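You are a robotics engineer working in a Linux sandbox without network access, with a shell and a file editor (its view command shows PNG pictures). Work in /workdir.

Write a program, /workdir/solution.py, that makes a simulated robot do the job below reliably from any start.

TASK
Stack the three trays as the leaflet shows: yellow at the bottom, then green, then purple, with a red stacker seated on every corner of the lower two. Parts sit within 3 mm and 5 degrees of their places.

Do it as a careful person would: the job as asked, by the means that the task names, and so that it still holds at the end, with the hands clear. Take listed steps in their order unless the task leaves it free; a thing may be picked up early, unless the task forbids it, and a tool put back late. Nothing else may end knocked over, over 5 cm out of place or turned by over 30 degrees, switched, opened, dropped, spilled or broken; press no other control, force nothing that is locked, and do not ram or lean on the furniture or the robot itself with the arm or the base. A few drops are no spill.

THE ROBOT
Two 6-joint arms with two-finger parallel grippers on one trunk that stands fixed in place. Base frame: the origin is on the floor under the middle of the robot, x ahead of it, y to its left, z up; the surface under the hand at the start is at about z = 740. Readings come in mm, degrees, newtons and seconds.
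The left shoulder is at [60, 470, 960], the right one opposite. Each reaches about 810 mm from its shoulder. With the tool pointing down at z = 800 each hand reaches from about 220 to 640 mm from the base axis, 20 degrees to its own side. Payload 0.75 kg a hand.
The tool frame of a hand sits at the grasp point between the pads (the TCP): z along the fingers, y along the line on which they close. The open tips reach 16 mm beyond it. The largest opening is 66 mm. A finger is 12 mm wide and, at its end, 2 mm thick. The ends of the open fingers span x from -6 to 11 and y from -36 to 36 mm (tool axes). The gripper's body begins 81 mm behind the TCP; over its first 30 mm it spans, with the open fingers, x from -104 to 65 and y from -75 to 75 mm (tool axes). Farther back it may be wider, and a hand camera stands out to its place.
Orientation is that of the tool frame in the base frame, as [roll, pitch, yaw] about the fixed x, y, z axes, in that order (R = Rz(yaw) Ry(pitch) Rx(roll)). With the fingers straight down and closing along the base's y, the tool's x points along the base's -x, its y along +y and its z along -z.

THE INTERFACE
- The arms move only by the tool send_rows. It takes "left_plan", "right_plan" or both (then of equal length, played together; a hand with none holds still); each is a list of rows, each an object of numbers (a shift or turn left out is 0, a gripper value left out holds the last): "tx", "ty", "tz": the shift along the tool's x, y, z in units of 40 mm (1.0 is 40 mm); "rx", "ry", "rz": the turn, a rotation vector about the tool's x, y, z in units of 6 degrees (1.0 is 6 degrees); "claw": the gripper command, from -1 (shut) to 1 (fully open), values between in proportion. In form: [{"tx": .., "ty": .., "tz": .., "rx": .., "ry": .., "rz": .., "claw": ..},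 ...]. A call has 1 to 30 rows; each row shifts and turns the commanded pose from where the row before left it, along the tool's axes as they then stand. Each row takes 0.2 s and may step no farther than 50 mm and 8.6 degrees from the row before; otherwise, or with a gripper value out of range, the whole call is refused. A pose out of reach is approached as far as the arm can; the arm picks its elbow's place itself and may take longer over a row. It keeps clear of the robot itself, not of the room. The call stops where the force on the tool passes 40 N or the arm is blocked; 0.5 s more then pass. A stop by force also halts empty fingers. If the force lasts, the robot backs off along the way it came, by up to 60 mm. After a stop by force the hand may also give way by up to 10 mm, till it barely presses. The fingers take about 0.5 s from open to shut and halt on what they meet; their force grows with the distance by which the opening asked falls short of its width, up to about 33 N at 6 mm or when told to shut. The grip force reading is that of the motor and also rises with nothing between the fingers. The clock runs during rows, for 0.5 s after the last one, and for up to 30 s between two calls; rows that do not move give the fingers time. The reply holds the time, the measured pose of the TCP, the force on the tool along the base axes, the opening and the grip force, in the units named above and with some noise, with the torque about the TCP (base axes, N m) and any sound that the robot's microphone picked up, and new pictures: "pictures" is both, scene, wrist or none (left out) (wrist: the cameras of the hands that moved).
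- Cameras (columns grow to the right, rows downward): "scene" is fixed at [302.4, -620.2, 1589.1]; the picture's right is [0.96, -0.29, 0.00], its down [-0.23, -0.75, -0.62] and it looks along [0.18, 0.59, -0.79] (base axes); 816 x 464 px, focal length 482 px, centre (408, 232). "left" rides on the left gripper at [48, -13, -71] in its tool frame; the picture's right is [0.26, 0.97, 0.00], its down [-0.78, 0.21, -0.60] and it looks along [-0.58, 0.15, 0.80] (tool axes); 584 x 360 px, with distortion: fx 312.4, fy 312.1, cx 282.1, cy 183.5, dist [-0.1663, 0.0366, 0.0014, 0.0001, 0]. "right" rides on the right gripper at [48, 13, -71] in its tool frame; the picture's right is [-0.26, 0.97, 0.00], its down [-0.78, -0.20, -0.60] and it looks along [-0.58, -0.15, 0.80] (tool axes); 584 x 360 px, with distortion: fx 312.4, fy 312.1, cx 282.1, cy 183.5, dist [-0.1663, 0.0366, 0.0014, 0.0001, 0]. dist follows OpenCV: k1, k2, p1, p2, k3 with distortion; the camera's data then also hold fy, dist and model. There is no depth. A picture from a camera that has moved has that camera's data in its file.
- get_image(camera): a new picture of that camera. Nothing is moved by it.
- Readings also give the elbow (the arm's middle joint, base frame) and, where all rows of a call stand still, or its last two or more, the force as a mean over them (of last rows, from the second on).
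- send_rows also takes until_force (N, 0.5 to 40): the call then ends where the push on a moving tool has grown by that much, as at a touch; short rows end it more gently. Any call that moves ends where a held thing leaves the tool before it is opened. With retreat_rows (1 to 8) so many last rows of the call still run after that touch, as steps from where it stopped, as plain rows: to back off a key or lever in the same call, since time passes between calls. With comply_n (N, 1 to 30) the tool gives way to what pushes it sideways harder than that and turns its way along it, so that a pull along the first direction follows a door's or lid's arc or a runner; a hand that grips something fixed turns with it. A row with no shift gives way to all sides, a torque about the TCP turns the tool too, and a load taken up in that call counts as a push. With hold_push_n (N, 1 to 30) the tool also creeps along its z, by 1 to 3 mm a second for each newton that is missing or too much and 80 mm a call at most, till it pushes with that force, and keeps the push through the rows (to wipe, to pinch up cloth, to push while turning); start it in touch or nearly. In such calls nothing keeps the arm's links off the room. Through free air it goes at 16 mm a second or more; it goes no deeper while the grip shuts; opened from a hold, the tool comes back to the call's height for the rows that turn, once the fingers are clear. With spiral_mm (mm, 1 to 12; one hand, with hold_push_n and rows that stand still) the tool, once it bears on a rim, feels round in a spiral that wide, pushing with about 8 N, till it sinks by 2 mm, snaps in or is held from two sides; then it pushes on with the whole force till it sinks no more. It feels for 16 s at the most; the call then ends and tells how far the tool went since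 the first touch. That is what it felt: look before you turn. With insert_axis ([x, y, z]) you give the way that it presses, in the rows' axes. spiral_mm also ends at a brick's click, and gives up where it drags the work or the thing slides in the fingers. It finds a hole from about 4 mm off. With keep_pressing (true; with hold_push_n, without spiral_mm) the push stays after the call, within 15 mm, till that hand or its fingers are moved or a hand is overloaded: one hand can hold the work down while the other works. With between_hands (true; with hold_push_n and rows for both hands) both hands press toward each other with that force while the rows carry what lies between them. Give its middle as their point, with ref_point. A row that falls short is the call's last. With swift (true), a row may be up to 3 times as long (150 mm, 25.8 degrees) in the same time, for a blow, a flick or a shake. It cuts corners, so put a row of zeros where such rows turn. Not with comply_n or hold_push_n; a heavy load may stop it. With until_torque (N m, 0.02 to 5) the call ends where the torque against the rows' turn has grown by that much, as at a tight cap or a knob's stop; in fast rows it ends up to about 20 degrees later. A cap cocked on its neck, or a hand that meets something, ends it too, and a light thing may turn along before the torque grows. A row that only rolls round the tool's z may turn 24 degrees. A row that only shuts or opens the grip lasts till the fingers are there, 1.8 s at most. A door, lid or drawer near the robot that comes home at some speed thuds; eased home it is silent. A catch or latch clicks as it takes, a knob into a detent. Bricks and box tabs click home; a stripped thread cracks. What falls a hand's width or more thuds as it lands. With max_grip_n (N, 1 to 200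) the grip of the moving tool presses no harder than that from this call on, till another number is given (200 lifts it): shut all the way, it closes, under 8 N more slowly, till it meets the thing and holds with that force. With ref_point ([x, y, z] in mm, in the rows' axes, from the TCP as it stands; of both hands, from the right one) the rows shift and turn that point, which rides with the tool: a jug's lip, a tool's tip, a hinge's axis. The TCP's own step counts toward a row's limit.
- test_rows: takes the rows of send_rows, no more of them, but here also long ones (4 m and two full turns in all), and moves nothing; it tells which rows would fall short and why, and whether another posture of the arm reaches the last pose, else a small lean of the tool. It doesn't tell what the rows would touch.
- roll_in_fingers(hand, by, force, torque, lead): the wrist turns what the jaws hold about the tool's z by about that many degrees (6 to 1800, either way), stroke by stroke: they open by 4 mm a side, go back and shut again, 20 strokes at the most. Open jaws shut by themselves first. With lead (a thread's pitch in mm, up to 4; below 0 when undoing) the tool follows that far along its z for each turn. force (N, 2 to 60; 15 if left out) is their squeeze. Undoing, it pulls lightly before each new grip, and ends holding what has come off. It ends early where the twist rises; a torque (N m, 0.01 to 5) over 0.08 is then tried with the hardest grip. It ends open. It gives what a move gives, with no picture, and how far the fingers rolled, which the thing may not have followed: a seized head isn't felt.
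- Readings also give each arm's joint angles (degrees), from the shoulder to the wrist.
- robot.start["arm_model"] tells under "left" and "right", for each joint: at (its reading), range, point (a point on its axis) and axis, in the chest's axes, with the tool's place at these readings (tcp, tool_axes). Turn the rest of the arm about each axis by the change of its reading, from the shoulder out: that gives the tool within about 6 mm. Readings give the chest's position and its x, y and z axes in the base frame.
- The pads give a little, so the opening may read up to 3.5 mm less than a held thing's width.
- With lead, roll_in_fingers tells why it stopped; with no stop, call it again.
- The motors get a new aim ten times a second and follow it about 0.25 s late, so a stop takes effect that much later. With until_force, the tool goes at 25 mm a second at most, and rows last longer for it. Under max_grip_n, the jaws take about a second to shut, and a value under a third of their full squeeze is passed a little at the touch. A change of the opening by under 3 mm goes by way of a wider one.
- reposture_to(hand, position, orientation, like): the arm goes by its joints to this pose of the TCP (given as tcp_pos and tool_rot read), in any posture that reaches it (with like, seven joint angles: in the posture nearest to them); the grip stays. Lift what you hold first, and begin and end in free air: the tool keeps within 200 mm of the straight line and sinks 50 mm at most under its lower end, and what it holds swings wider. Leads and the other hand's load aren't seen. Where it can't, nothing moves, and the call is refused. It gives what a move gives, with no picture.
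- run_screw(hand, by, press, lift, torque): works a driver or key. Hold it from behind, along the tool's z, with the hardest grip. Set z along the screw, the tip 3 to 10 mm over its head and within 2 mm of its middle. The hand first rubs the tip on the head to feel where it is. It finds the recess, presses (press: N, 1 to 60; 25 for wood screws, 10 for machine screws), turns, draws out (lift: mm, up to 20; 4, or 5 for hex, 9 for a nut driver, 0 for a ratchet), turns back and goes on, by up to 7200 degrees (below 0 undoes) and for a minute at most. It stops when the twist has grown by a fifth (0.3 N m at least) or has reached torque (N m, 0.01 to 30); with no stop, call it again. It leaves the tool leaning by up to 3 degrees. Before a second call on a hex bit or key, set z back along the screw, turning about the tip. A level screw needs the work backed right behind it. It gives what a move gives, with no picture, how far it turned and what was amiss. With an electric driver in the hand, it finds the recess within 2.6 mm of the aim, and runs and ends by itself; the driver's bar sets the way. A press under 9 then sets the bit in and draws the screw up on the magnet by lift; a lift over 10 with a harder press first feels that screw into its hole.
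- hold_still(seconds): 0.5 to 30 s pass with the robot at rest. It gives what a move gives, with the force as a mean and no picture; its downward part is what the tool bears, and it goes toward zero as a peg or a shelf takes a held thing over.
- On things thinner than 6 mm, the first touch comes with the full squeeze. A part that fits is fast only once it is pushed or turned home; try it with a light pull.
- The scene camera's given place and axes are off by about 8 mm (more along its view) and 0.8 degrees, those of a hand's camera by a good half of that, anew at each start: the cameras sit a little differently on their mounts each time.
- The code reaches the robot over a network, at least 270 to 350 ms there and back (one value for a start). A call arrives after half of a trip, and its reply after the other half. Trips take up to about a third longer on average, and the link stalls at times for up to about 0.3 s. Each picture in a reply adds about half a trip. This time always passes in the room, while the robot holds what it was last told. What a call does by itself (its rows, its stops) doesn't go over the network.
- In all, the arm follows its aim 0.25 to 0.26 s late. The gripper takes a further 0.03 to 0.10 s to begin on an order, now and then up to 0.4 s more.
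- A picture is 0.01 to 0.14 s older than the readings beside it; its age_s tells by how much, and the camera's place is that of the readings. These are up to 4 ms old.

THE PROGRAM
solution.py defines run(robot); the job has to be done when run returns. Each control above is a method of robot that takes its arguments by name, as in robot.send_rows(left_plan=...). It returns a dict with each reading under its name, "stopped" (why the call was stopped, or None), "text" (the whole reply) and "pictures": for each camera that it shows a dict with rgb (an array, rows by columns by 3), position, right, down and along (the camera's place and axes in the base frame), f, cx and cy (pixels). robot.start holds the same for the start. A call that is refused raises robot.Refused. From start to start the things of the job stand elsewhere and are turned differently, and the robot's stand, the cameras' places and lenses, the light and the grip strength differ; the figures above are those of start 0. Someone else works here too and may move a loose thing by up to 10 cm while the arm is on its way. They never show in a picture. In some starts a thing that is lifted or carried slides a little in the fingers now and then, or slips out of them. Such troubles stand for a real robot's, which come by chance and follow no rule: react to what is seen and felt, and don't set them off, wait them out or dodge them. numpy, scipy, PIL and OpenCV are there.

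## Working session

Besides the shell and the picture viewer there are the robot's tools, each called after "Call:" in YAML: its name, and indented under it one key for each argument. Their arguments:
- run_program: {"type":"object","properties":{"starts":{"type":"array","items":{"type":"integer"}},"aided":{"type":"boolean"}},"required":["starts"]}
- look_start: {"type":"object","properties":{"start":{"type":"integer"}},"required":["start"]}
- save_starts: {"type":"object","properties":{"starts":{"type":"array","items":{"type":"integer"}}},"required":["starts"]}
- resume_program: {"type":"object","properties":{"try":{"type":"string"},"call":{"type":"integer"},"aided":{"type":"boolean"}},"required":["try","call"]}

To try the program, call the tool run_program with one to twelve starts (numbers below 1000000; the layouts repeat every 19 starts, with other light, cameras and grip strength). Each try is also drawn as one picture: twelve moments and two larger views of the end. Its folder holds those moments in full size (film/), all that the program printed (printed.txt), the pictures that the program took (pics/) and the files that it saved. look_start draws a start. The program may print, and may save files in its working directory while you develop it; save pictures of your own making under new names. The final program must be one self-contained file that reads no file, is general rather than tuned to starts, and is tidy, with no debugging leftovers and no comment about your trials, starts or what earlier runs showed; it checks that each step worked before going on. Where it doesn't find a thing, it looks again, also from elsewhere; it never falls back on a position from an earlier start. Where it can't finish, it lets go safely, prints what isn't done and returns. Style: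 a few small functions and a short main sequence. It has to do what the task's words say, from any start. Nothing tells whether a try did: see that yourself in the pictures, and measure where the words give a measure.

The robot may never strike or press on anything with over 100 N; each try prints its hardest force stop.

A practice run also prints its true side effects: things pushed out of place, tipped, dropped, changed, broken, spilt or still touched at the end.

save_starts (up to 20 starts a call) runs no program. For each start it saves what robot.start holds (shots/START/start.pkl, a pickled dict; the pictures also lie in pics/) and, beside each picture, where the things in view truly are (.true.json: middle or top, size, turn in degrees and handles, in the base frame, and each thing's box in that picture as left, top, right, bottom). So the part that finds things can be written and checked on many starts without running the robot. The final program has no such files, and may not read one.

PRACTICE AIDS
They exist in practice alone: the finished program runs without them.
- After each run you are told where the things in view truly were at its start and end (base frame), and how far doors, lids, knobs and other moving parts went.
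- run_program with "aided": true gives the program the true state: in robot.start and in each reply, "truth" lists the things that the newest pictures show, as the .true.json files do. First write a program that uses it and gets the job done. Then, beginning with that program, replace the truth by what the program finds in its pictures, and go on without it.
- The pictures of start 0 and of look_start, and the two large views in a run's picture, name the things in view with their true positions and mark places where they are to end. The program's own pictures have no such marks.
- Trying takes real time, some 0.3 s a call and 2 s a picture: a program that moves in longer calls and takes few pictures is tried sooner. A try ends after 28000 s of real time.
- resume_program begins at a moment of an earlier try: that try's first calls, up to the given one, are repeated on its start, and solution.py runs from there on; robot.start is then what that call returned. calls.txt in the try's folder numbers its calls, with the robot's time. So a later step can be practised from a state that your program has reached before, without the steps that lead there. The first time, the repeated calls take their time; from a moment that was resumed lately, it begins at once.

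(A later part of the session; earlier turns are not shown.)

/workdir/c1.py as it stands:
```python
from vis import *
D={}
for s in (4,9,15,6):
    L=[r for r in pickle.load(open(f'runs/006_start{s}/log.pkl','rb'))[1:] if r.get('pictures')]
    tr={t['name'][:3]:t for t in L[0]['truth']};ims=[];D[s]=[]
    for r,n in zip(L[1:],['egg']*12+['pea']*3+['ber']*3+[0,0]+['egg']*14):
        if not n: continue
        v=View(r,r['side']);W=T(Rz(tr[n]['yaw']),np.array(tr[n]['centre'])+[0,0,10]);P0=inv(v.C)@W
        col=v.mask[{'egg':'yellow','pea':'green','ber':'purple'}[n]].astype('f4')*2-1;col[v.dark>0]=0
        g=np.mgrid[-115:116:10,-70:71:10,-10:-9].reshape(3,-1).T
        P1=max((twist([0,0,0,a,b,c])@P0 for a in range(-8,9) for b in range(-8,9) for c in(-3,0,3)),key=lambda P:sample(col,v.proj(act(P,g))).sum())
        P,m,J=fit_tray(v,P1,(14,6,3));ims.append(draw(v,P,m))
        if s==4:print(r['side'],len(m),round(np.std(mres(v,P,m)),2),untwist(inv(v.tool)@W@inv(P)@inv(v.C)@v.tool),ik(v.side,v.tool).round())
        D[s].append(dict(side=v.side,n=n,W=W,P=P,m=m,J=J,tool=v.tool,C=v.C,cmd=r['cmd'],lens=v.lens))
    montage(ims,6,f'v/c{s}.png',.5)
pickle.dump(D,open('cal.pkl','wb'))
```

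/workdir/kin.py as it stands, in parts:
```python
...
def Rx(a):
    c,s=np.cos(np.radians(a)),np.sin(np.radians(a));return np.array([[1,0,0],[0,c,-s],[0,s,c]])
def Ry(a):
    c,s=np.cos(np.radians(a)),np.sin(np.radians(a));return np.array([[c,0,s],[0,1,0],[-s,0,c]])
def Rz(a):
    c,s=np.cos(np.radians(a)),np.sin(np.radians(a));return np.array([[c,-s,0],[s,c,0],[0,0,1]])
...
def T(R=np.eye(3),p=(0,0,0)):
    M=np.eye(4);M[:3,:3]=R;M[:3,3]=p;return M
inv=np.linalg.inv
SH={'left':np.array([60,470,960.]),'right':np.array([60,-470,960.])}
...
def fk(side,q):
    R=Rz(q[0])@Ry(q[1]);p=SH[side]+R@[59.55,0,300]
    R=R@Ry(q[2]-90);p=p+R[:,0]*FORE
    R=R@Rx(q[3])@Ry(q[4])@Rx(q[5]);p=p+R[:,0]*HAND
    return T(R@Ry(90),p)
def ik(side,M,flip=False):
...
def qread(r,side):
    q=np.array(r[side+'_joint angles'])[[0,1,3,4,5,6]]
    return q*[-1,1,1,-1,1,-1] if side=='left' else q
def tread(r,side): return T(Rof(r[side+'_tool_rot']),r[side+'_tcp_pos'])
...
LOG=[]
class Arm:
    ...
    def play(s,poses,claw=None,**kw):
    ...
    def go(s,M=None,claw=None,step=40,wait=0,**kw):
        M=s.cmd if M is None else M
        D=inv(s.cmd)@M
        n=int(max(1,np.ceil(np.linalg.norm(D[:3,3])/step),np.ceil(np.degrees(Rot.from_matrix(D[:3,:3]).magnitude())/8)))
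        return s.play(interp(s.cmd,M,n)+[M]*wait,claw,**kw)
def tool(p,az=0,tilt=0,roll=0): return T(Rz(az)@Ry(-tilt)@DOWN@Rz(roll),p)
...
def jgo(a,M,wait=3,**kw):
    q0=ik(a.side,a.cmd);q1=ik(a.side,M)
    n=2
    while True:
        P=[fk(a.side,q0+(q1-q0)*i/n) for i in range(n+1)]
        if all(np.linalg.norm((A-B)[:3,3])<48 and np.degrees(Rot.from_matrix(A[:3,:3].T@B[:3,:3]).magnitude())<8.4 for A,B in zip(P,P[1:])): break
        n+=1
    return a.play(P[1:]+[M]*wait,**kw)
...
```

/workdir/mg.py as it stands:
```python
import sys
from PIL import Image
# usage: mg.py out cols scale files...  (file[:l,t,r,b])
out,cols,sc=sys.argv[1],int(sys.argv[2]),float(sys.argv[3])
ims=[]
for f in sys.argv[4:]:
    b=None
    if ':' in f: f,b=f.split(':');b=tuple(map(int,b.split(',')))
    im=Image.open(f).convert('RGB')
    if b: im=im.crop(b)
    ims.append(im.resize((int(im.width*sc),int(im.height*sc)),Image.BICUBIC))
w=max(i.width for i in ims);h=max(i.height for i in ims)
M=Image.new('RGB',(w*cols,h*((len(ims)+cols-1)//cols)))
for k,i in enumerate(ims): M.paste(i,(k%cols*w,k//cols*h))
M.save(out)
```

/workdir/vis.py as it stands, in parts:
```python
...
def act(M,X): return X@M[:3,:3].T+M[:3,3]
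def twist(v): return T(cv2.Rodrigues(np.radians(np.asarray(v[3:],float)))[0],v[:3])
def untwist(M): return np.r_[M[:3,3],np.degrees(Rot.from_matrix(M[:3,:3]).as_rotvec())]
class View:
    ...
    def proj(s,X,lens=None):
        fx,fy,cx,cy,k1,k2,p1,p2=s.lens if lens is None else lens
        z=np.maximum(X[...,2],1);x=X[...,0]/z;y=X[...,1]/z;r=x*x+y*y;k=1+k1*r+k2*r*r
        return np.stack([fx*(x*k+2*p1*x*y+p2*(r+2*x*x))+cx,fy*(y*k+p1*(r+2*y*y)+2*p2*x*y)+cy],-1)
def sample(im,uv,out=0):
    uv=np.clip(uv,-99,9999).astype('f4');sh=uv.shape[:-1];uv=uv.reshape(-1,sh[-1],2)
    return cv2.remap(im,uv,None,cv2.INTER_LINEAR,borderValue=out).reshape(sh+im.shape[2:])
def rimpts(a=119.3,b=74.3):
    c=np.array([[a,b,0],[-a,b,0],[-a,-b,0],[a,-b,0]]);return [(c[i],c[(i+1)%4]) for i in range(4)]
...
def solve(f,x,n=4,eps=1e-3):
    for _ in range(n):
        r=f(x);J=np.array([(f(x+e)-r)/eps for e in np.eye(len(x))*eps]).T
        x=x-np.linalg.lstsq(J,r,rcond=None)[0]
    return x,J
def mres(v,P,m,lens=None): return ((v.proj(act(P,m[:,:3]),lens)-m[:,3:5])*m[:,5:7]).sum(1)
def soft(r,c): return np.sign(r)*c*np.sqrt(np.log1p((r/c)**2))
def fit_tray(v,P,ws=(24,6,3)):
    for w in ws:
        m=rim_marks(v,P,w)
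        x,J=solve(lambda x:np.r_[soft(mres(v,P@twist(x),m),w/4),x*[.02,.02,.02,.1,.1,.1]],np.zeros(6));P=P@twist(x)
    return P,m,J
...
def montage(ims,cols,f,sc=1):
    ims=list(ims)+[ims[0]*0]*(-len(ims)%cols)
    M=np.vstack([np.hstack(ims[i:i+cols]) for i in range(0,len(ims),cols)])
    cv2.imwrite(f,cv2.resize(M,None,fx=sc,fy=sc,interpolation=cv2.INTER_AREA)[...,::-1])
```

View /workdir/v/c9.png

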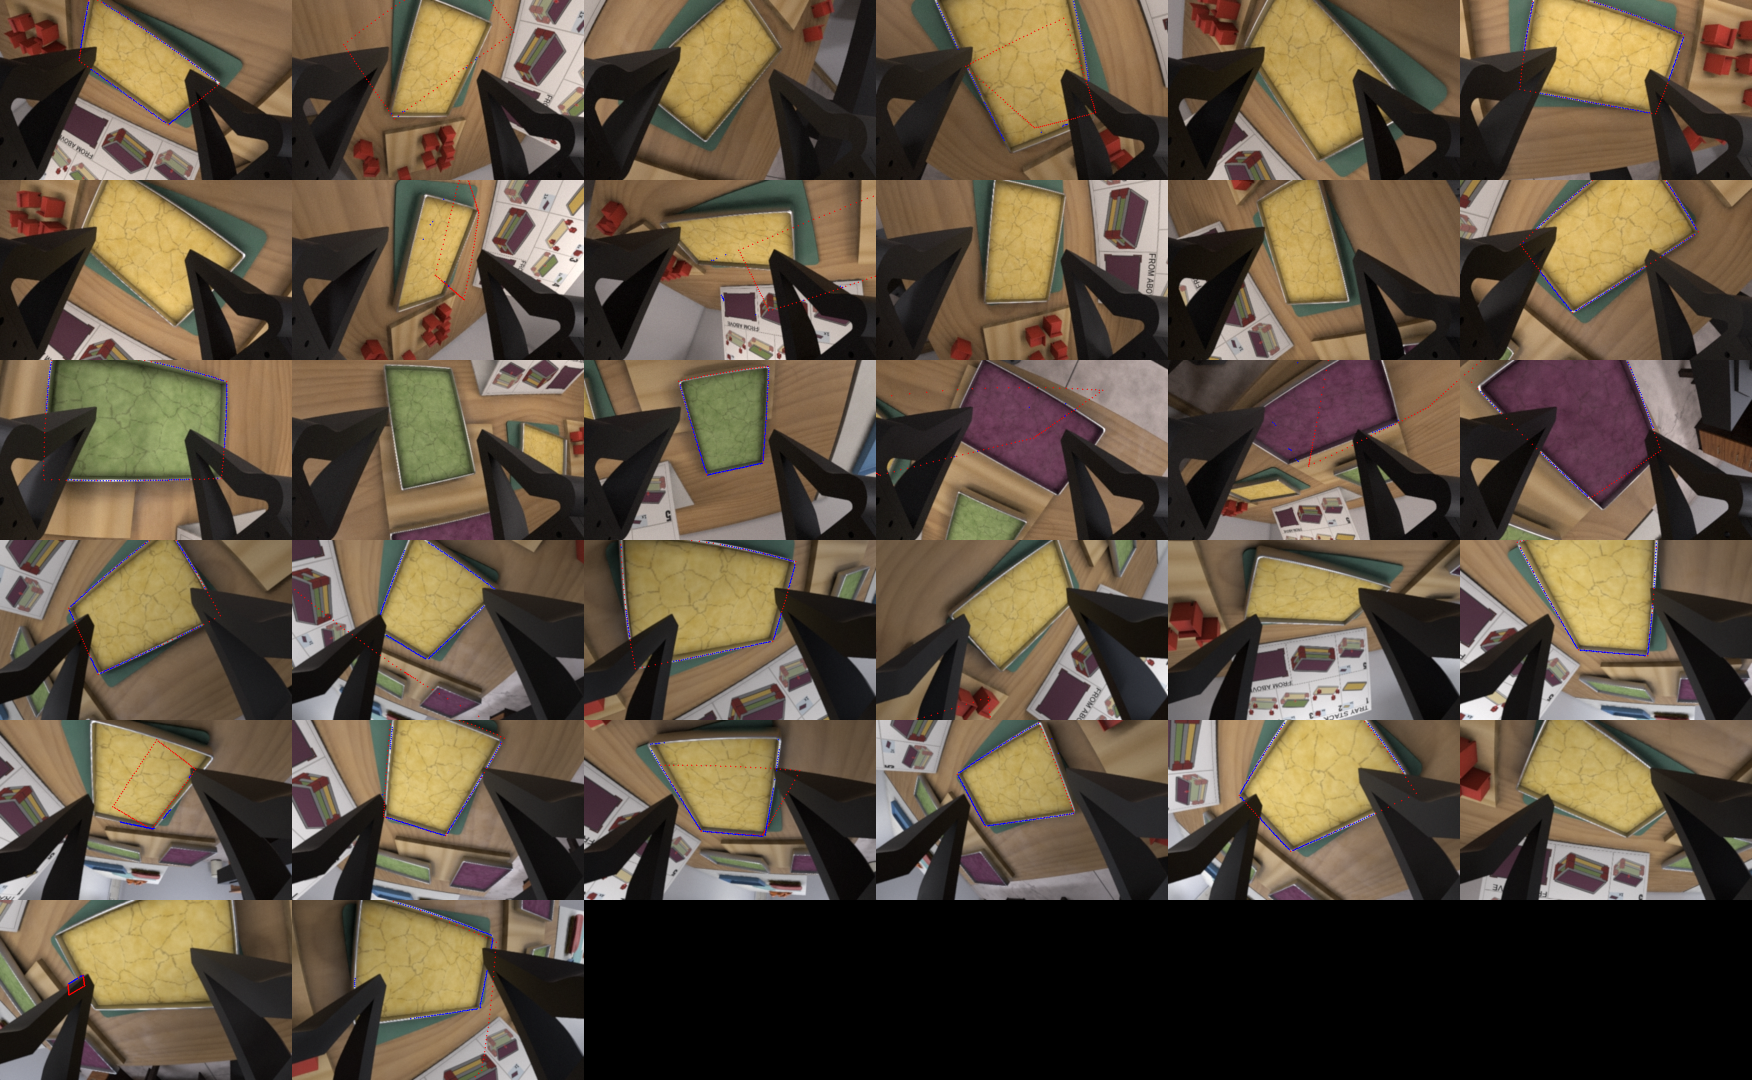

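```bash
cd /workdir; python3 - <<'E'
s=open('vis.py').read()
s=s.replace("""        x,J=solve(lambda x:np.r_[soft(mres(v,P@twist(x),m),w/4),x*[.02,.02,.02,.1,.1,.1]],np.zeros(6));P=P@twist(x)""","""        for c in (w,w/2,w/4,w/6):
            k=1/np.sqrt(1+(mres(v,P,m)/c)**2)
            x,J=solve(lambda x:np.r_[k*mres(v,P@twist(x),m),x*[.2,.2,.2,1,1,1]],np.zeros(6),1);P=P@twist(x)""")
open('vis.py','w').write(s)
E
python3 c1.py | awk '{print $2,$3}' | tr '\n' ';'; cat > c2.py <<'E'
from vis import *
from scipy.optimize import least_squares
D=pickle.load(open('cal.pkl','rb'))
def grav(side,q):
    R=Rz(q[0])@Ry(q[1]);p0=SH[side];a2=R[:,1];p1=p0+R@[59.55,0,300]
    R=R@Ry(q[2]-90);a4=R[:,0];p2=p1+a4*300;R=R@Rx(q[3]);a5=R[:,1];R=R@Ry(q[4]);a6=R[:,0];R=R@Rx(q[5])
    ms=[(.8,(p0+p1*2)/3),(.7,(p1+p2)/2),(.8,p2+R@[90,0,15])];g=np.array([0,0,-9.81e-3])
    tq=lambda a,p,k:sum(m*np.cross(c-p,g)@a for m,c in ms[k:])
    return np.array([0,tq(a2,p0,0),tq(a2,p1,1),tq(a4,p2,2),tq(a5,p2,2),tq(a6,p2,2)])
if __name__=='__main__':
 for s in D:
    V=View.__new__(View);V.lens=D[s][0]['lens']
    O=[o for o in D[s] if len(o['m'])>110 and np.median(abs(mres(V,o['P'],o['m'])))<.25]
    for o in O: o['q']=ik(o['side'],o['tool']);o['g']=grav(o['side'],o['q']);o['e']=ik(o['side'],o['cmd'])-o['q'];o['m']=o['m'][abs(mres(V,o['P'],o['m']))<.8][::4]
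    def cam(x,o,mode):
        p=x[:24] if o['side']=='left' else x[24:48]
        q=o['q']+p[:6]+(mode>0)*p[12:18]*o['g']+(mode>1)*p[18:24]*np.tanh(o['g']/.02+np.array([o['e'][0]*20,0,0,0,0,0]))
        return fk(o['side'],q)@inv(o['tool'])@o['C']@twist(p[6:12])
    def wt(x,o): k=48+6*['egg','pea','ber'].index(o['n']);return o['W']@twist(x[k:k+6])
    sig=np.r_[([3]*6+[4]*3+[.5]*3+[1]*6+[1]*6)*2,[.4,.4,.3,.05,.05,.3]*3,[3,3,3,3,.01,.01],[1,1]]
    for mode in(0,1,2,3):
        def f(x):
            l=V.lens+np.r_[x[66:72],0,0]*(mode>2);sc=np.r_[1+x[72]/120,1+x[73]/75,1,1,1,1,1] if mode>2 else 1
            return np.concatenate([mres(V,inv(cam(x,o,mode))@wt(x,o),o['m']*sc,l)/3 for o in O]+[x/sig])
        x,J=solve(f,np.zeros(74),4)
        E=np.array([untwist(inv(wt(x,o))@cam(x,o,mode)@o['P']) for o in O])
        print(s,len(O),mode,'px',np.std(f(x)[:-74])*3,'pose err',np.median(abs(E),0)*1.48)
    for k in(0,24): print('  off',x[k:k+6],'mount',x[k+6:k+12],'\n  comp',x[k+12:k+18],'lash',x[k+18:k+24])
    print('  lens',x[66:70],x[70:72]*100,x[72:])
E
python3 c2.py
```

```text
251 0.19;223 0.25;236 0.21;190 0.25;265 0.3;223 0.33;260 0.19;254 0.16;193 0.31;187 0.14;184 0.38;278 0.17;200 0.11;238 0.19;209 0.24;185 0.12;181 0.21;198 0.66;231 0.17;144 0.25;230 0.17;230 0.15;197 0.18;217 0.15;197 0.18;274 0.27;249 0.15;230 0.13;248 0.23;77 0.88;174 0.15;207 0.18;4 30 0 px 1.8966947640515737 pose err [0.46 0.57 0.96 0.3  0.33 0.23]
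4 30 1 px 1.860329324202322 pose err [0.5  0.55 0.92 0.35 0.37 0.19]
4 30 2 px 1.8289164261839184 pose err [0.59 0.57 1.   0.45 0.28 0.22]
4 30 3 px 1.8197878476090066 pose err [1.64 1.79 2.45 0.46 0.45 0.22]
  off [ 1.01 -0.92  1.22 -2.9  -0.87 -1.61] mount [ 0.37  2.09 -4.98 -0.36  0.12  0.04] 
  comp [ 0.    0.06 -0.16  0.09 -0.    0.15] lash [ 0.03 -0.1   0.14  0.06  0.03  0.11]
  off [ 0.59  0.58 -0.33 -2.24 -0.22  0.17] mount [-2.15 -0.33  5.28  0.14 -0.21 -0.1 ] 
  comp [ 0.   -0.1   0.16  1.05  0.1  -0.09] lash [-0.07  0.06 -0.04 -0.14  0.16 -0.12]
  lens [-0.7  -0.09 -1.94 -0.5 ] [0.36 0.38] [0.69 0.46]
9 30 0 px 1.8714747954306428 pose err [0.9  0.35 0.38 0.5  0.28 0.21]
9 30 1 px 1.7447503777989801 pose err [0.67 0.32 0.79 0.4  0.35 0.2 ]
9 30 2 px 1.6469816036591567 pose err [0.73 0.48 0.73 0.37 0.31 0.2 ]
9 30 3 px 1.5965581498727635 pose err [3.63 2.35 4.2  0.45 0.37 0.2 ]
  off [ 1.15 -0.16  0.86 -2.44  1.25  1.51] mount [ 1.35  3.81 -6.32  0.14  0.    0.03] 
  comp [ 0.   -0.02 -0.36 -0.99  0.83  0.12] lash [ 0.05 -0.02  0.1   0.06  0.33  0.21]
  off [-1.54 -0.07  0.14  3.25  1.67 -2.3 ] mount [ 0.51  1.14  1.13 -0.19  0.12  0.01] 
  comp [-0.    0.02 -0.2  -0.16  0.29  0.  ] lash [ 0.   -0.01  0.02  0.02  0.19  0.14]
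  lens [-1.54 -3.4   1.2   0.24] [-0.05  0.43] [-1.33 -0.52]
15 28 0 px 1.4479437518677625 pose err [0.57 0.68 0.55 0.49 0.27 0.22]
15 28 1 px 1.2434311838454495 pose err [0.62 0.69 0.71 0.45 0.31 0.26]
15 28 2 px 1.2179518083690155 pose err [0.64 0.63 0.75 0.43 0.27 0.23]
15 28 3 px 1.1698935979988727 pose err [2.57 4.07 5.42 0.34 0.22 0.19]
  off [ 1.47  0.1  -0.01 -3.12  1.23 -1.41] mount [-1.95  5.02 -0.55  0.14 -0.19 -0.16] 
  comp [-0.   -0.01 -0.05 -0.58  0.03  0.14] lash [ 0.01  0.01 -0.    0.01  0.14  0.04]
  off [ 0.78  1.53 -4.87 -2.34  0.48 -1.13] mount [ 3.89 -2.37 -2.68  0.29  0.19  0.04] 
  comp [ 0.   -0.22  1.66  0.72 -2.78 -0.11] lash [-0.01  0.17 -0.54  0.11  0.12 -0.41]
  lens [-4.04 -3.98 -0.56  0.2 ] [-0.06  0.75] [-0.56 -0.61]
6 30 0 px 0.8041383518371459 pose err [0.66 0.48 0.59 0.36 0.19 0.1 ]
6 30 1 px 0.5702500616286447 pose err [0.46 0.4  0.59 0.34 0.13 0.12]
6 30 2 px 0.5439349779694265 pose err [0.39 0.39 0.58 0.35 0.15 0.13]
6 30 3 px 0.535207476118537 pose err [0.74 0.65 0.92 0.39 0.19 0.09]
  off [-1.37 -1.97  1.82  2.51 -2.78  1.33] mount [-0.09  0.21 -4.2   0.02  0.    0.02] 
  comp [-0.    0.13 -0.16  0.73  0.18 -0.14] lash [ 0.02 -0.22  0.2   0.05 -0.14  0.02]
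  off [ 0.12 -0.13  0.09  0.18 -0.78  0.71] mount [ 2.94  6.25  0.2  -0.24 -0.1  -0.1 ] 
  comp [-0.    0.03  0.02  0.19 -0.04  0.04] lash [ 0.01 -0.01  0.01 -0.01  0.01  0.03]
  lens [ 0.18  0.3  -0.66 -0.4 ] [-0.33 -0.29] [-0.06 -0.24]
```

```bash
cd /workdir; python3 - <<'E'
s=open('c2.py').read()
s=s.replace("x,J=solve(f,np.zeros(74),4)","""x,J=solve(f,np.zeros(74),2)
        for c in(1,.4,.2,.2):
            k=1/np.sqrt(1+(f(x)/c)**2);k[-74:]=1;x,J=solve(lambda x:f(x)*k,x,1)""").replace("np.std(f(x)[:-74])*3","np.median(abs(f(x)[:-74]))*3*1.48")
s+="""    print('  bad',[([id(k) for k in D[s]].index(id(o)),e) for o,e in zip(O,E) if abs(e[:3]).max()>2.5 or abs(e[3:]).max()>1.2])
"""
open('c2.py','w').write(s)
E
python3 c2.py;python3 -c "
from vis import *
ims=[]
D=pickle.load(open('cal.pkl','rb'))
for s in (4,9,15,6):
    L=[r for r in pickle.load(open(f'runs/006_start{s}/log.pkl','rb'))[1:] if r.get('pictures')];L=L[1:19]+L[21:35]
    c=[]
    for r,o in zip(L,D[s]):
        v=View(r,r['side'])
        for a,b in rimpts():
            X=act(o['P'],a);u=v.proj(X).astype(int)
            if 45<u[0]<539 and 45<u[1]<315 and v.dark[u[1]-20:u[1]+20,u[0]-20:u[0]+20].mean()<.1: c.append((X[2],v.rgb[u[1]-45:u[1]+45,u[0]-45:u[0]+45]))
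    ims+=[cv2.resize(i,None,fx=3,fy=3,interpolation=2) for d,i in sorted(c,key=lambda a:a[0])[:5]]
montage(ims,5,'v/a.png')"
```

```text
4 30 0 px 0.5119944347484574 pose err [0.48 0.36 0.8  0.34 0.2  0.17]
4 30 1 px 0.3866161473011675 pose err [0.53 0.32 0.44 0.35 0.23 0.19]
4 30 2 px 0.3875170944897098 pose err [0.46 0.22 0.43 0.33 0.22 0.22]
4 30 3 px 0.3241172639051122 pose err [1.14 0.95 1.63 0.44 0.27 0.2 ]
  off [ 1.   -0.89  1.03 -2.88 -0.86 -1.46] mount [ 0.65  1.98 -2.47 -0.31  0.25  0.12] 
  comp [-0.    0.06 -0.09  0.08  0.    0.04] lash [ 0.03 -0.1   0.11  0.05  0.03  0.06]
  off [ 0.65  0.71 -0.08 -2.22 -0.29  0.42] mount [-1.47  0.48  6.15  0.25 -0.09 -0.03] 
  comp [-0.   -0.07  0.03 -0.24 -0.13  0.01] lash [-0.01  0.08 -0.01 -0.   -0.    0.  ]
  lens [-0.1  -0.25 -1.07 -0.67] [ 0.04 -0.06] [-0.24 -0.43]
  bad [(4, array([-1.71,  0.68, -2.83,  0.03,  0.16,  0.23])), (9, array([-0.28, -0.32, -2.82, -2.09, -0.04, -0.14])), (11, array([-1.25, -0.4 , -2.87, -0.19, -0.25,  0.22])), (19, array([ 31.64, -11.31, -12.91,  -4.62,   0.2 ,  -0.45]))]
9 30 0 px 0.5530940313838787 pose err [0.69 0.36 0.8  0.45 0.36 0.26]
9 30 1 px 0.5658621498460953 pose err [0.66 0.31 0.76 0.31 0.29 0.26]
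9 30 2 px 0.4604948446623598 pose err [0.58 0.29 0.67 0.42 0.31 0.21]
9 30 3 px 0.420612818137161 pose err [2.16 1.34 3.65 0.4  0.25 0.23]
  off [ 1.22 -0.28  0.82 -2.52  1.31  1.54] mount [-0.56  4.12 -8.03  0.22  0.11  0.15] 
  comp [ 0.    0.01 -0.3  -0.05  0.45  0.08] lash [ 0.03 -0.03  0.09 -0.07  0.32  0.06]
  off [-1.44 -0.03  0.14  3.26  1.62 -1.95] mount [ 0.38  0.06  1.19 -0.19 -0.02 -0.09] 
  comp [-0.    0.   -0.16 -0.05  0.21  0.01] lash [ 0.   -0.    0.02  0.02  0.18  0.09]
  lens [-1.07 -1.73 -0.44 -0.5 ] [-0.11  0.03] [-0.82 -0.63]
  bad [(1, array([-1.55, -2.12, -3.62, -0.3 , -0.09, -0.06])), (2, array([-1.59,  0.31, -3.23, -0.97,  0.31,  0.23])), (5, array([-0.37,  0.72, -3.62, -1.1 , -0.3 ,  0.05])), (6, array([42.58,  0.63, 10.57,  7.68, -0.  ,  0.25])), (7, array([-1.39, -3.6 , -3.45, -0.19, -0.41,  0.28])), (8, array([-1.67, -3.57, -2.52, -0.49, -0.15,  0.36])), (9, array([-0.01, -0.47, -3.68,  0.21,  0.01, -0.04])), (11, array([-0.13,  0.02, -3.52,  0.64, -0.47,  0.15])), (12, array([-0.39,  1.93, -1.79,  0.11,  5.42, -0.26])), (13, array([-0.72,  1.03, -0.75,  1.09,  5.46,  0.2 ])), (14, array([-1.29,  1.94, -1.76,  0.5 ,  6.01,  0.09])), (15, array([-0.21, -0.55, -3.65, -0.45, -0.12,  0.  ])), (19, array([ 2.41, -0.41, -2.75,  0.23, -0.11, -0.13])), (21, array([ 0.47, -1.11, -2.59,  0.32, -0.08,  0.08])), (22, array([ 1.51, -2.59, -2.19,  0.05, -0.04,  0.15])), (24, array([ 2.69,  0.18, -2.47, -0.33,  0.03, -0.17])), (25, array([ 1.81, -0.61, -2.9 ,  0.24, -0.14, -0.1 ])), (27, array([ 2.76, -0.15, -2.92, -0.09, -0.14, -0.22])), (28, array([ 3.41, -0.27, -2.03,  0.01,  0.31, -0.16])), (31, array([ 1.43, -0.16, -2.84,  0.3 , -0.25, -0.06]))]
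15 28 0 px 0.47006429281994755 pose err [0.58 0.85 0.89 0.32 0.25 0.17]
15 28 1 px 0.4099341415221382 pose err [0.5  0.68 0.59 0.3  0.28 0.16]
15 28 2 px 0.371159346205477 pose err [0.42 0.5  0.47 0.27 0.27 0.14]
15 28 3 px 0.3341065038203714 pose err [2.11 2.84 3.9  0.35 0.34 0.18]
  off [ 1.43  0.1  -0.16 -3.08  1.2  -1.45] mount [-2.    4.98 -2.3   0.07 -0.07 -0.07] 
  comp [ 0.   -0.01 -0.   -0.5  -0.03  0.06] lash [ 0.01  0.01 -0.02 -0.01  0.17  0.07]
  off [ 0.64  0.57 -0.37 -2.05  0.64 -1.26] mount [ 4.5  -3.51 -5.41  0.22  0.17  0.01] 
  comp [-0.   -0.04  0.   -0.03  0.27  0.01] lash [ 0.02  0.06 -0.04 -0.   -0.08 -0.01]
  lens [-1.33 -1.2   0.26  0.43] [-0.37 -0.1 ] [-0.69 -0.71]
  bad [(0, array([ 0.55,  2.28, -2.54, -0.01,  0.02,  0.12])), (1, array([ 2.48,  1.17, -3.25,  0.04, -0.26, -0.23])), (3, array([ 4.26,  3.54, -2.94,  0.61, -0.4 ,  0.01])), (4, array([ 3.3 ,  4.36, -2.88,  0.74, -0.51,  0.34])), (5, array([-0.04,  2.16, -3.19, -0.31, -0.06,  0.01])), (6, array([ 1.  , -0.05, -4.16,  0.1 , -0.17, -0.22])), (15, array([ 1.67, -1.97, -3.46,  0.73, -0.28,  0.15])), (16, array([ 1.32, -2.33, -3.08,  0.88, -0.16,  0.21])), (17, array([ 2.93,  0.09, -3.47,  0.81, -0.3 ,  0.17])), (18, array([-0.62,  2.63, -2.41, -0.24,  0.37,  0.04])), (20, array([-2.88,  0.39, -1.73,  0.03,  0.36,  0.08])), (23, array([-0.38,  2.17, -2.7 , -0.15,  0.25,  0.12])), (24, array([ 1.16,  3.49, -1.25, -0.12,  0.02,  0.1 ])), (25, array([-2.54,  0.01, -3.25, -0.07,  0.13,  0.01])), (26, array([-1.93,  0.26, -3.01, -0.27,  0.31,  0.15])), (27, array([ 3.63,  3.53, -2.79,  0.29, -0.12,  0.02])), (28, array([12.53, -0.56, -4.83,  2.66,  0.15,  0.18])), (29, array([-1.45,  1.86, -2.58, -0.02,  0.39,  0.21])), (30, array([-0.46,  2.57, -2.12,  0.24,  0.35,  0.27])), (31, array([-1.46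, -1.02, -3.23, -0.18,  0.74,  0.05]))]
6 30 0 px 0.546143118883221 pose err [0.59 0.56 0.56 0.35 0.18 0.19]
6 30 1 px 0.4480764539409813 pose err [0.44 0.37 0.52 0.31 0.13 0.12]
6 30 2 px 0.3928011805755608 pose err [0.37 0.45 0.57 0.3  0.14 0.14]
6 30 3 px 0.38739214127978516 pose err [0.95 0.74 1.66 0.39 0.19 0.1 ]
  off [-1.37 -1.76  1.48  2.48 -2.74  1.33] mount [ 0.47  0.52 -4.25  0.1  -0.01  0.02] 
  comp [ 0.    0.12 -0.08  0.44  0.01 -0.01] lash [ 0.02 -0.2   0.16  0.02 -0.15 -0.03]
  off [ 0.12 -0.12  0.02  0.19 -0.74  0.67] mount [ 3.12  5.99  0.74 -0.19 -0.04 -0.06] 
  comp [0.   0.03 0.03 0.17 0.   0.01] lash [ 0.01 -0.01  0.   -0.02  0.    0.06]
  lens [-0.3  -0.14 -0.13 -0.81] [-0.25 -0.11] [-0.25 -0.33]
  bad [(13, array([ 2.72,  0.77, -0.09, -0.43,  0.01, -0.41])), (16, array([ 2.66, -0.38,  0.51, -0.59, -0.26,  0.16]))]
```

View /workdir/v/a.png

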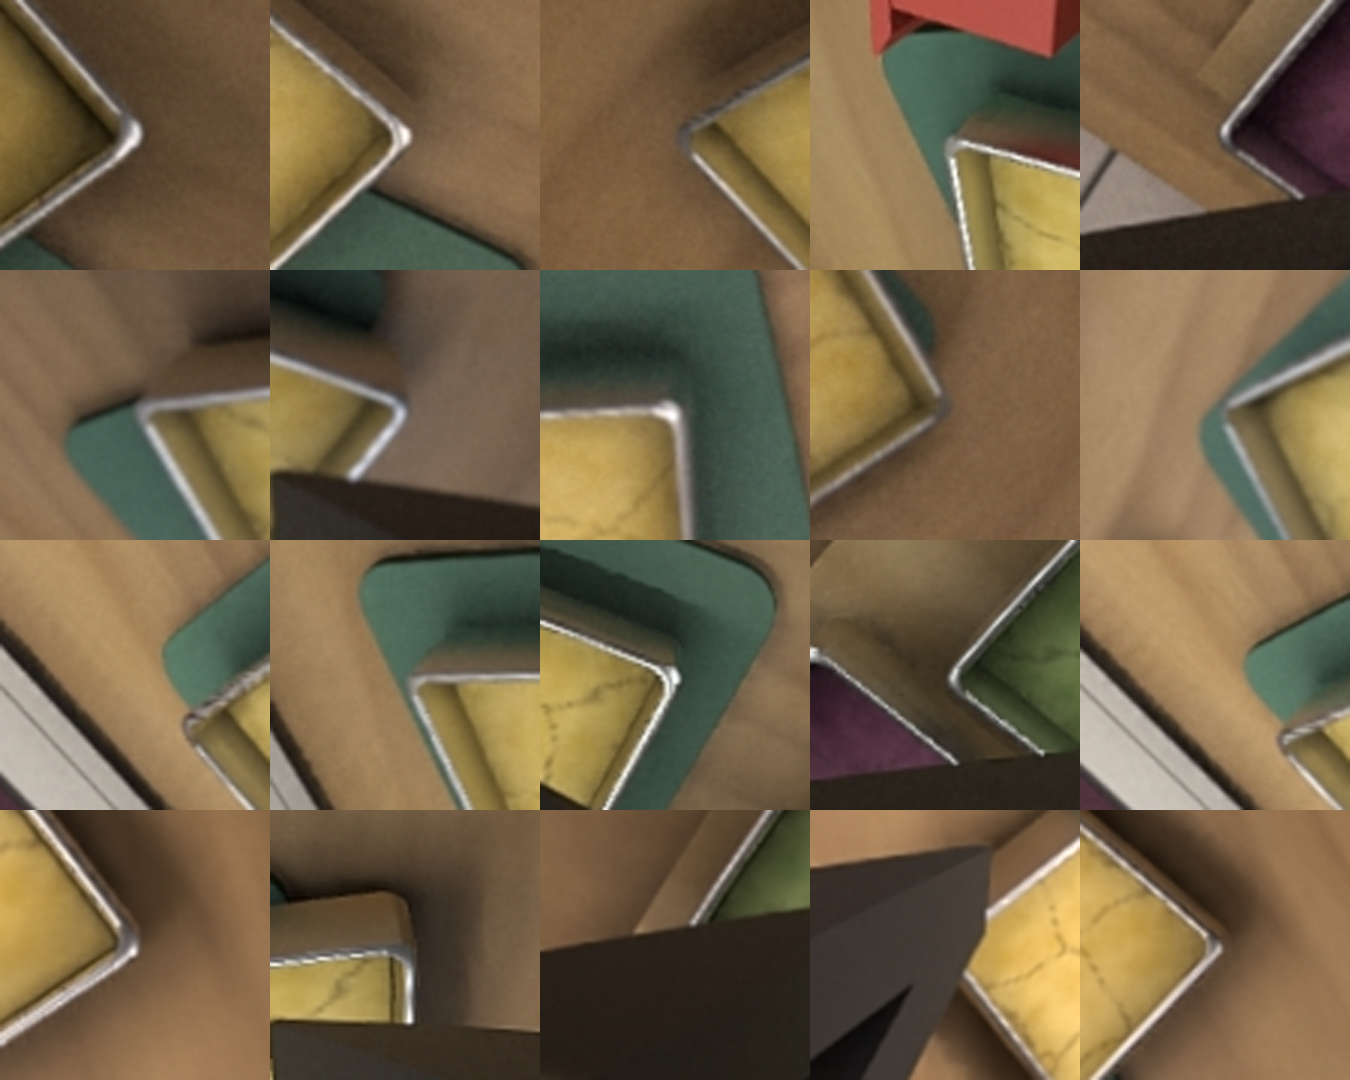

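```bash
cd /workdir
cat > solution.py <<'E'
import sys; sys.path.insert(0,'/workdir')
from kin import *
OFF={'left':np.array([1,-.89,1.03,-2.88,-.86,-1.46]),'right':np.array([.65,.6,-.08,-2.22,-.29,.42])}
def cor(s,M): return fk(s,ik(s,M)-OFF[s])
def run(robot):
  try:
    A=Arm(robot,'right');L=Arm(robot,'left');LOG.append(robot.start)
    jgo(L,tool([300,400,1000]))
    for az in(47,-43):
        p=np.array([571,-500,0])+Rz(az)@[20,-6,0]
        jgo(A,cor('right',tool(p+[0,0,850],az)));A.go(cor('right',tool(p+[0,0,764],az)),wait=2,pictures='wrist');A.go(cor('right',tool(p+[0,0,850],az)))
    jgo(A,cor('right',tool([450,-170,900],0)))
    jgo(L,cor('left',tool([390,20,950],-65,65)))
    for az in(-70,-25,20,65,110,155,200):
        jgo(A,cor('right',tool([450,-170,900],az)));L.go(pictures='wrist')
    for az in(20,110):
        jgo(A,cor('right',tool([450,-170,900],az)),claw=0);L.go(pictures='wrist')
    jgo(L,tool([300,400,1000]))
    # crossing the wrist singularity
    q0=np.array([10,20,110,40,40,-30.]);jgo(A,fk('right',q0))
    for q1 in([10,20,110,-30,-40,40.],[20,10,100,-60,30,100.],[10,20,110,60,-20,0.]):
        q1=np.array(q1);r=A.play([fk('right',q0+(q1-q0)*i/25) for i in list(range(1,26))+[25]*3]);print(q1,qread(r,'right'),r['clock']);q0=q1
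    q1=np.array([10,20,110,40,40,-30.]);M=fk('right',q1)
    r=robot.reposture_to(hand='right',position=M[:3,3].tolist(),orientation=Rot.from_matrix(M[:3,:3]).as_euler('xyz',degrees=True).tolist(),like=np.insert(q1,2,0).tolist());print(r['text'][-900:])
    A.cmd=M
    for i in range(3):print(qread(A.go(),'right'))
  finally:
    pickle.dump(LOG,open('log.pkl','wb'))
E
```

```text
(no output)
```

Call:
run_program:
  starts: [4]
  aided: true

```text
start 4: the program ran to its end; ended at 100 s after 36 calls; force stops 0; side effects: none; picture: runs/007_start4/film.png
truly, at the start (base frame, mm): egg tray middle [524.0, -35.0, 755.0], turned 164.0 degrees; pea soup tray middle [570.0, 268.0, 765.0], turned -91.0 degrees; berry puree tray middle [394.0, 270.0, 765.0], turned -91.0 degrees; corner stacker middle [460.0, -197.0, 767.0], turned -152.0 degrees; corner stacker middle [411.0, -352.0, 776.0], turned -20.0 degrees; corner stacker middle [317.0, -412.0, 761.0], turned 98.0 degrees; corner stacker middle [497.0, -278.0, 776.0], turned -175.0 degrees; corner stacker middle [525.0, -407.0, 776.0], turned 94.0 degrees; corner stacker middle [590.0, -178.0, 760.0], turned 161.0 degrees; corner stacker middle [595.0, -333.0, 776.0], turned -176.0 degrees; corner stacker middle [571.0, -500.0, 757.0], turned 137.0 degrees; green mat middle [548.0, -18.0, 742.0], turned -89.0 degrees; stacker board middle [521.0, -335.0, 747.0], turned -86.0 degrees; tray board middle [482.0, 269.0, 747.0], turned -91.0 degrees
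truly, at the end (base frame, mm): egg tray middle [524.0, -35.0, 755.0], turned 164.0 degrees; pea soup tray middle [570.0, 268.0, 765.0], turned -91.0 degrees; berry puree tray middle [394.0, 270.0, 765.0], turned -91.0 degrees; corner stacker middle [460.0, -197.0, 767.0], turned -152.0 degrees; corner stacker middle [411.0, -352.0, 776.0], turned -20.0 degrees; corner stacker middle [317.0, -412.0, 761.0], turned 98.0 degrees; corner stacker middle [497.0, -278.0, 776.0], turned -175.0 degrees; corner stacker middle [525.0, -407.0, 776.0], turned 94.0 degrees; corner stacker middle [590.0, -178.0, 760.0], turned 161.0 degrees; corner stacker middle [595.0, -333.0, 776.0], turned -176.0 degrees; corner stacker middle [571.0, -500.0, 757.0], turned 137.0 degrees; stacker board middle [521.0, -335.0, 747.0], turned -86.0 degrees; green mat middle [548.0, -18.0, 742.0], turned -89.0 degrees; tray board middle [482.0, 269.0, 747.0], turned -91.0 degrees; stacking leaflet middle [821.0, -35.0, 873.0], turned -88.0 degrees
[ 10.  20. 110. -30. -40.  40.] [ 10.1  21.3 109.9 -30.1 -38.9  40.2] 81.8
[ 20.  10. 100. -60.  30. 100.] [ 19.9  11.7 100.1 -59.5  30.   99.2] 88.3
[ 10.  20. 110.  60. -20.   0.] [ 10.2  19.8 109.   60.8 -19.3  -1.1] 94.7
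clock: 96.9
left_tcp_pos: [300.4, 400.6, 998.0]
left_tool_rot: [-178.9, -0.4, 179.9]
left_contact_force: [4.0, -1.3, -1.1]
left_ft_torque: [-0.02, -0.07, -0.01]
left_gripper_width: 65.9
left_grip_force: 0.0
left_joint angles: [15.1, -19.2, 0.0, 121.7, 1.2, 77.6, 14.8]
left_elbow: [19.0, 481.1, 1263.0]
right_tcp_pos: [482.3, -311.7, 853.8]
right_tool_rot: [155.0, 16.2, -173.0]
right_contact_force: [1.0, 1.0, 2.8]
right_ft_torque: [0.0, -0.23, -0.2]
right_gripper_width: 33.1
right_grip_force: 0.2
right_joint angles: [10.1, 20.2, 0.0, 110.0, 39.9, 39.5, -29.6]
right_elbow: [216.9, -441.9, 1221.0]
chest position: [-0.0, 0.2, 959.9]
chest axes: [[1.0, 0.0, 0.0], [0.0, 1.0, 0.0], [0.0, 0.0, 1.0]]
[ 10.1  20.2 110.1  39.9  39.5 -29.6]
[ 10.1  20.2 110.1  39.9  39.6 -29.6]
[ 10.1  20.2 110.1  39.9  39.6 -29.6]
```

```bash
cd /workdir; python3 mg.py v/b.png 3 1 $(ls runs/007*/pics/*.png | tail -n +4)
```

```text
(no output)
```

View /workdir/v/b.png

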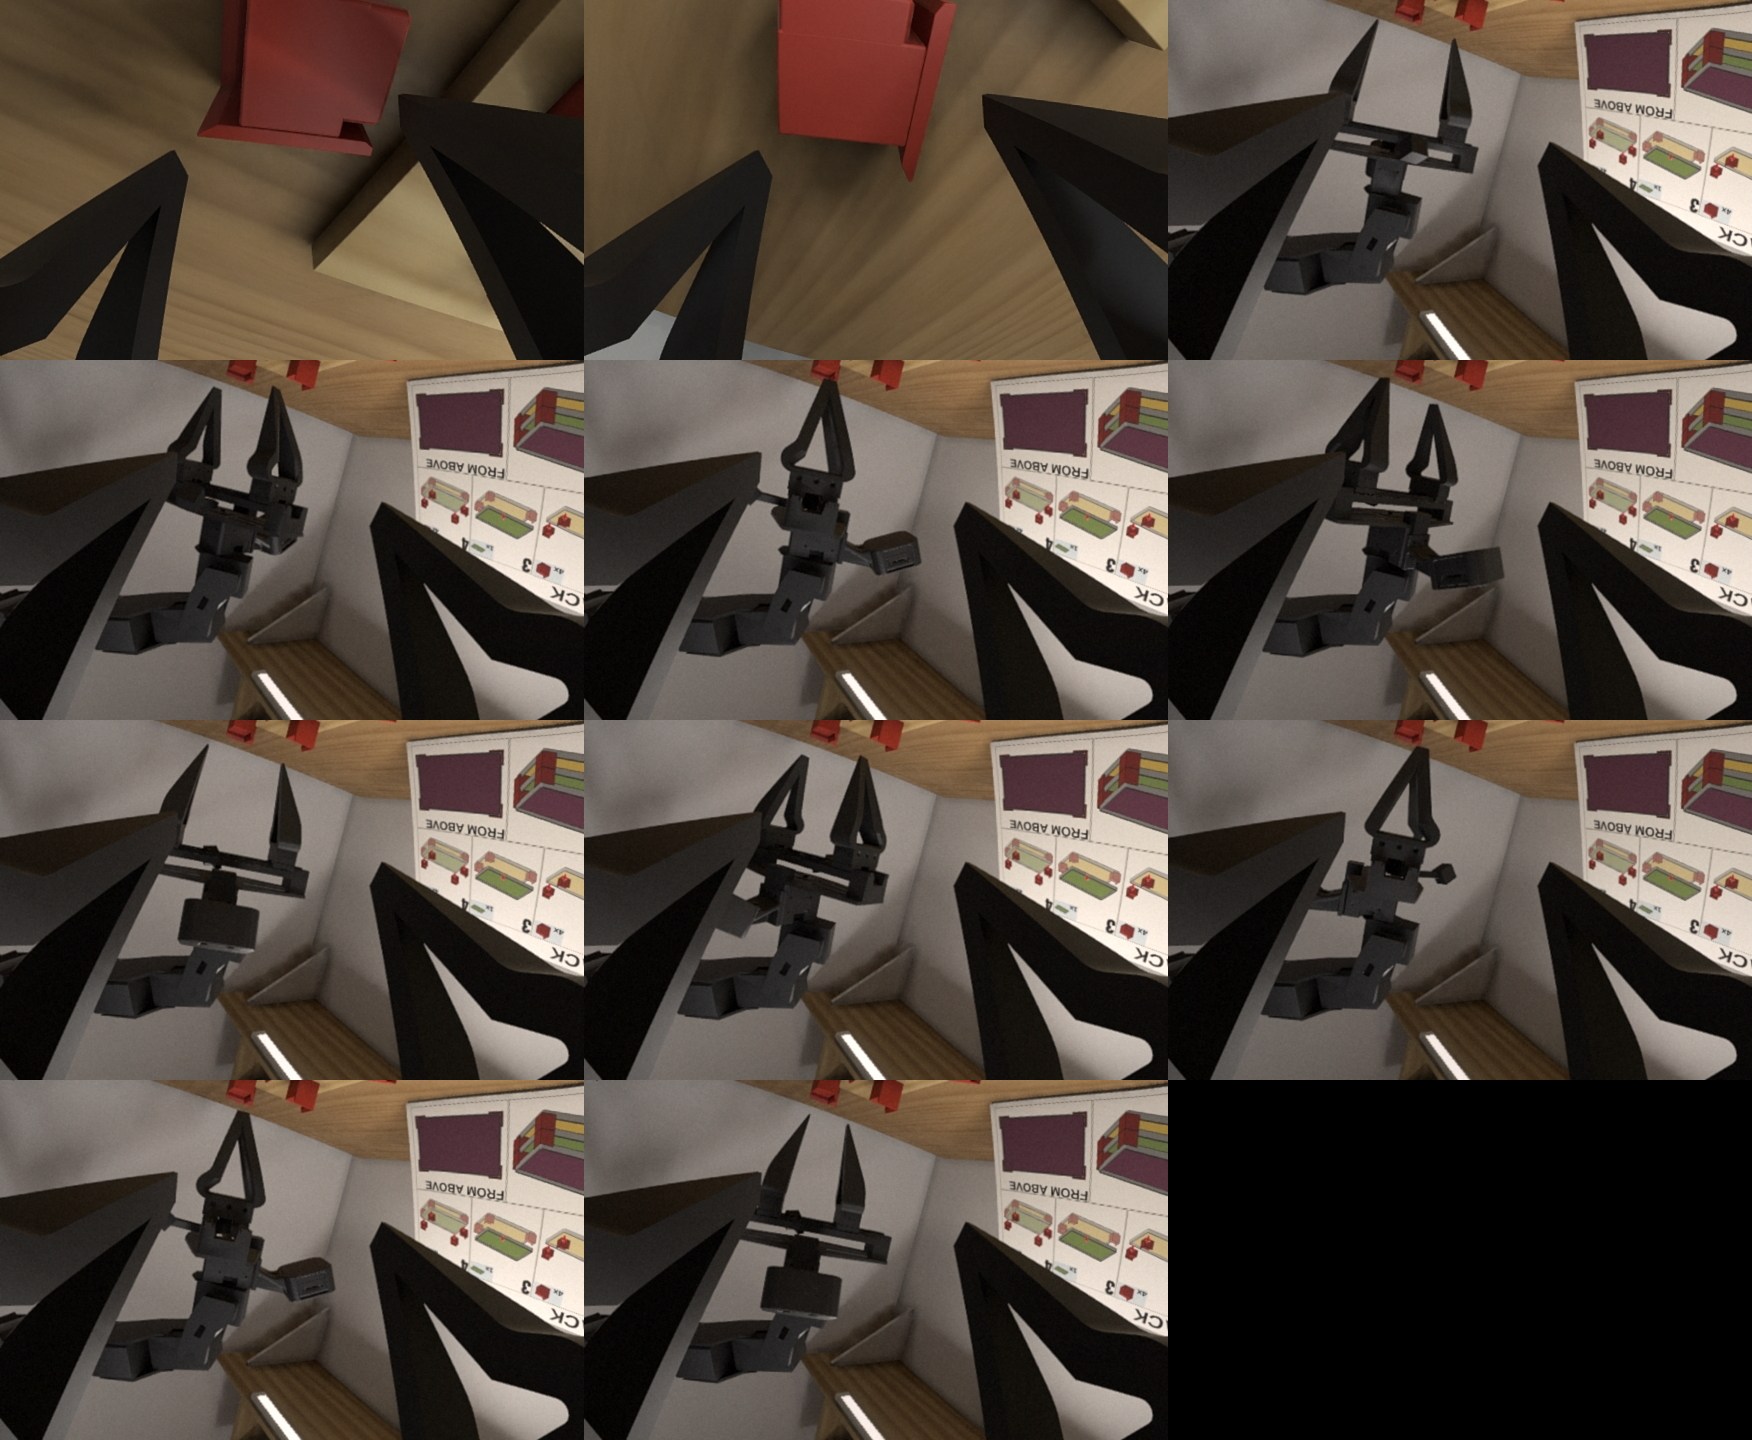

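```bash
cd /workdir; cat > c3.py <<'E'
from vis import *
OFF={'left':np.array([1,-.89,1.03,-2.88,-.86,-1.46]),'right':np.array([.65,.6,-.08,-2.22,-.29,.42])}
MT={'left':[.6,2,-3.5,-.3,.1,.1],'right':[-1.5,.4,5,.2,-.2,0]}
L=[r for r in pickle.load(open('runs/007_start4/log.pkl','rb'))[1:] if r.get('pictures')]
def view(r):
    v=View(r,r['side']);v.C=fk(v.side,ik(v.side,v.tool)+OFF[v.side])@inv(v.tool)@v.C@twist(MT[v.side]);return v
ims=[]
for k,ax in((4,0),(8,0),(6,1)):
    r=L[k];v=view(r);M=fk('right',ik('right',tread(r,'right'))+OFF['right'])
    z,a=np.mgrid[-220:30:.5,-140:100:.5];X=np.zeros(z.shape+(3,));X[...,2]=z;X[...,ax]=a
    im=(sample(v.rgb,v.proj(act(inv(v.C)@M,X)))/255.)**.6*255;im=im.astype('u1')
    for g in range(-140,100,20): im[::3,(g+140)*2]=(0,255,255);cv2.putText(im,str(g),((g+140)*2,495),0,.35,(255,255,0))
    for g in range(-220,30,20): im[(g+220)*2,::3]=(0,255,255);cv2.putText(im,str(g),(0,(g+220)*2),0,.35,(255,255,0))
    ims.append(im)
montage(ims,3,'v/a.png')
ims=[]
for k in(0,1):
    v=view(L[k]);y,x=np.mgrid[-28:28:.08,-28:28:.08];X=act(T(Rz(137),[571,-500,774]),np.dstack([x,-y,0*x]))
    im=np.clip(sample(v.rgb,v.proj(act(inv(v.C),X)))*1.5,0,255).astype('u1')
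    for g in range(-24,28,4):
        j=int((g+28)/.08);im[::5,j]=im[j,::5]=(0,255,255);cv2.putText(im,str(g),(j,695),0,.35,(255,255,0));cv2.putText(im,str(g),(0,j),0,.35,(255,255,0))
    ims.append(im)
montage(ims,2,'v/b.png')
E
python3 c3.py
```

```text
(no output)
```

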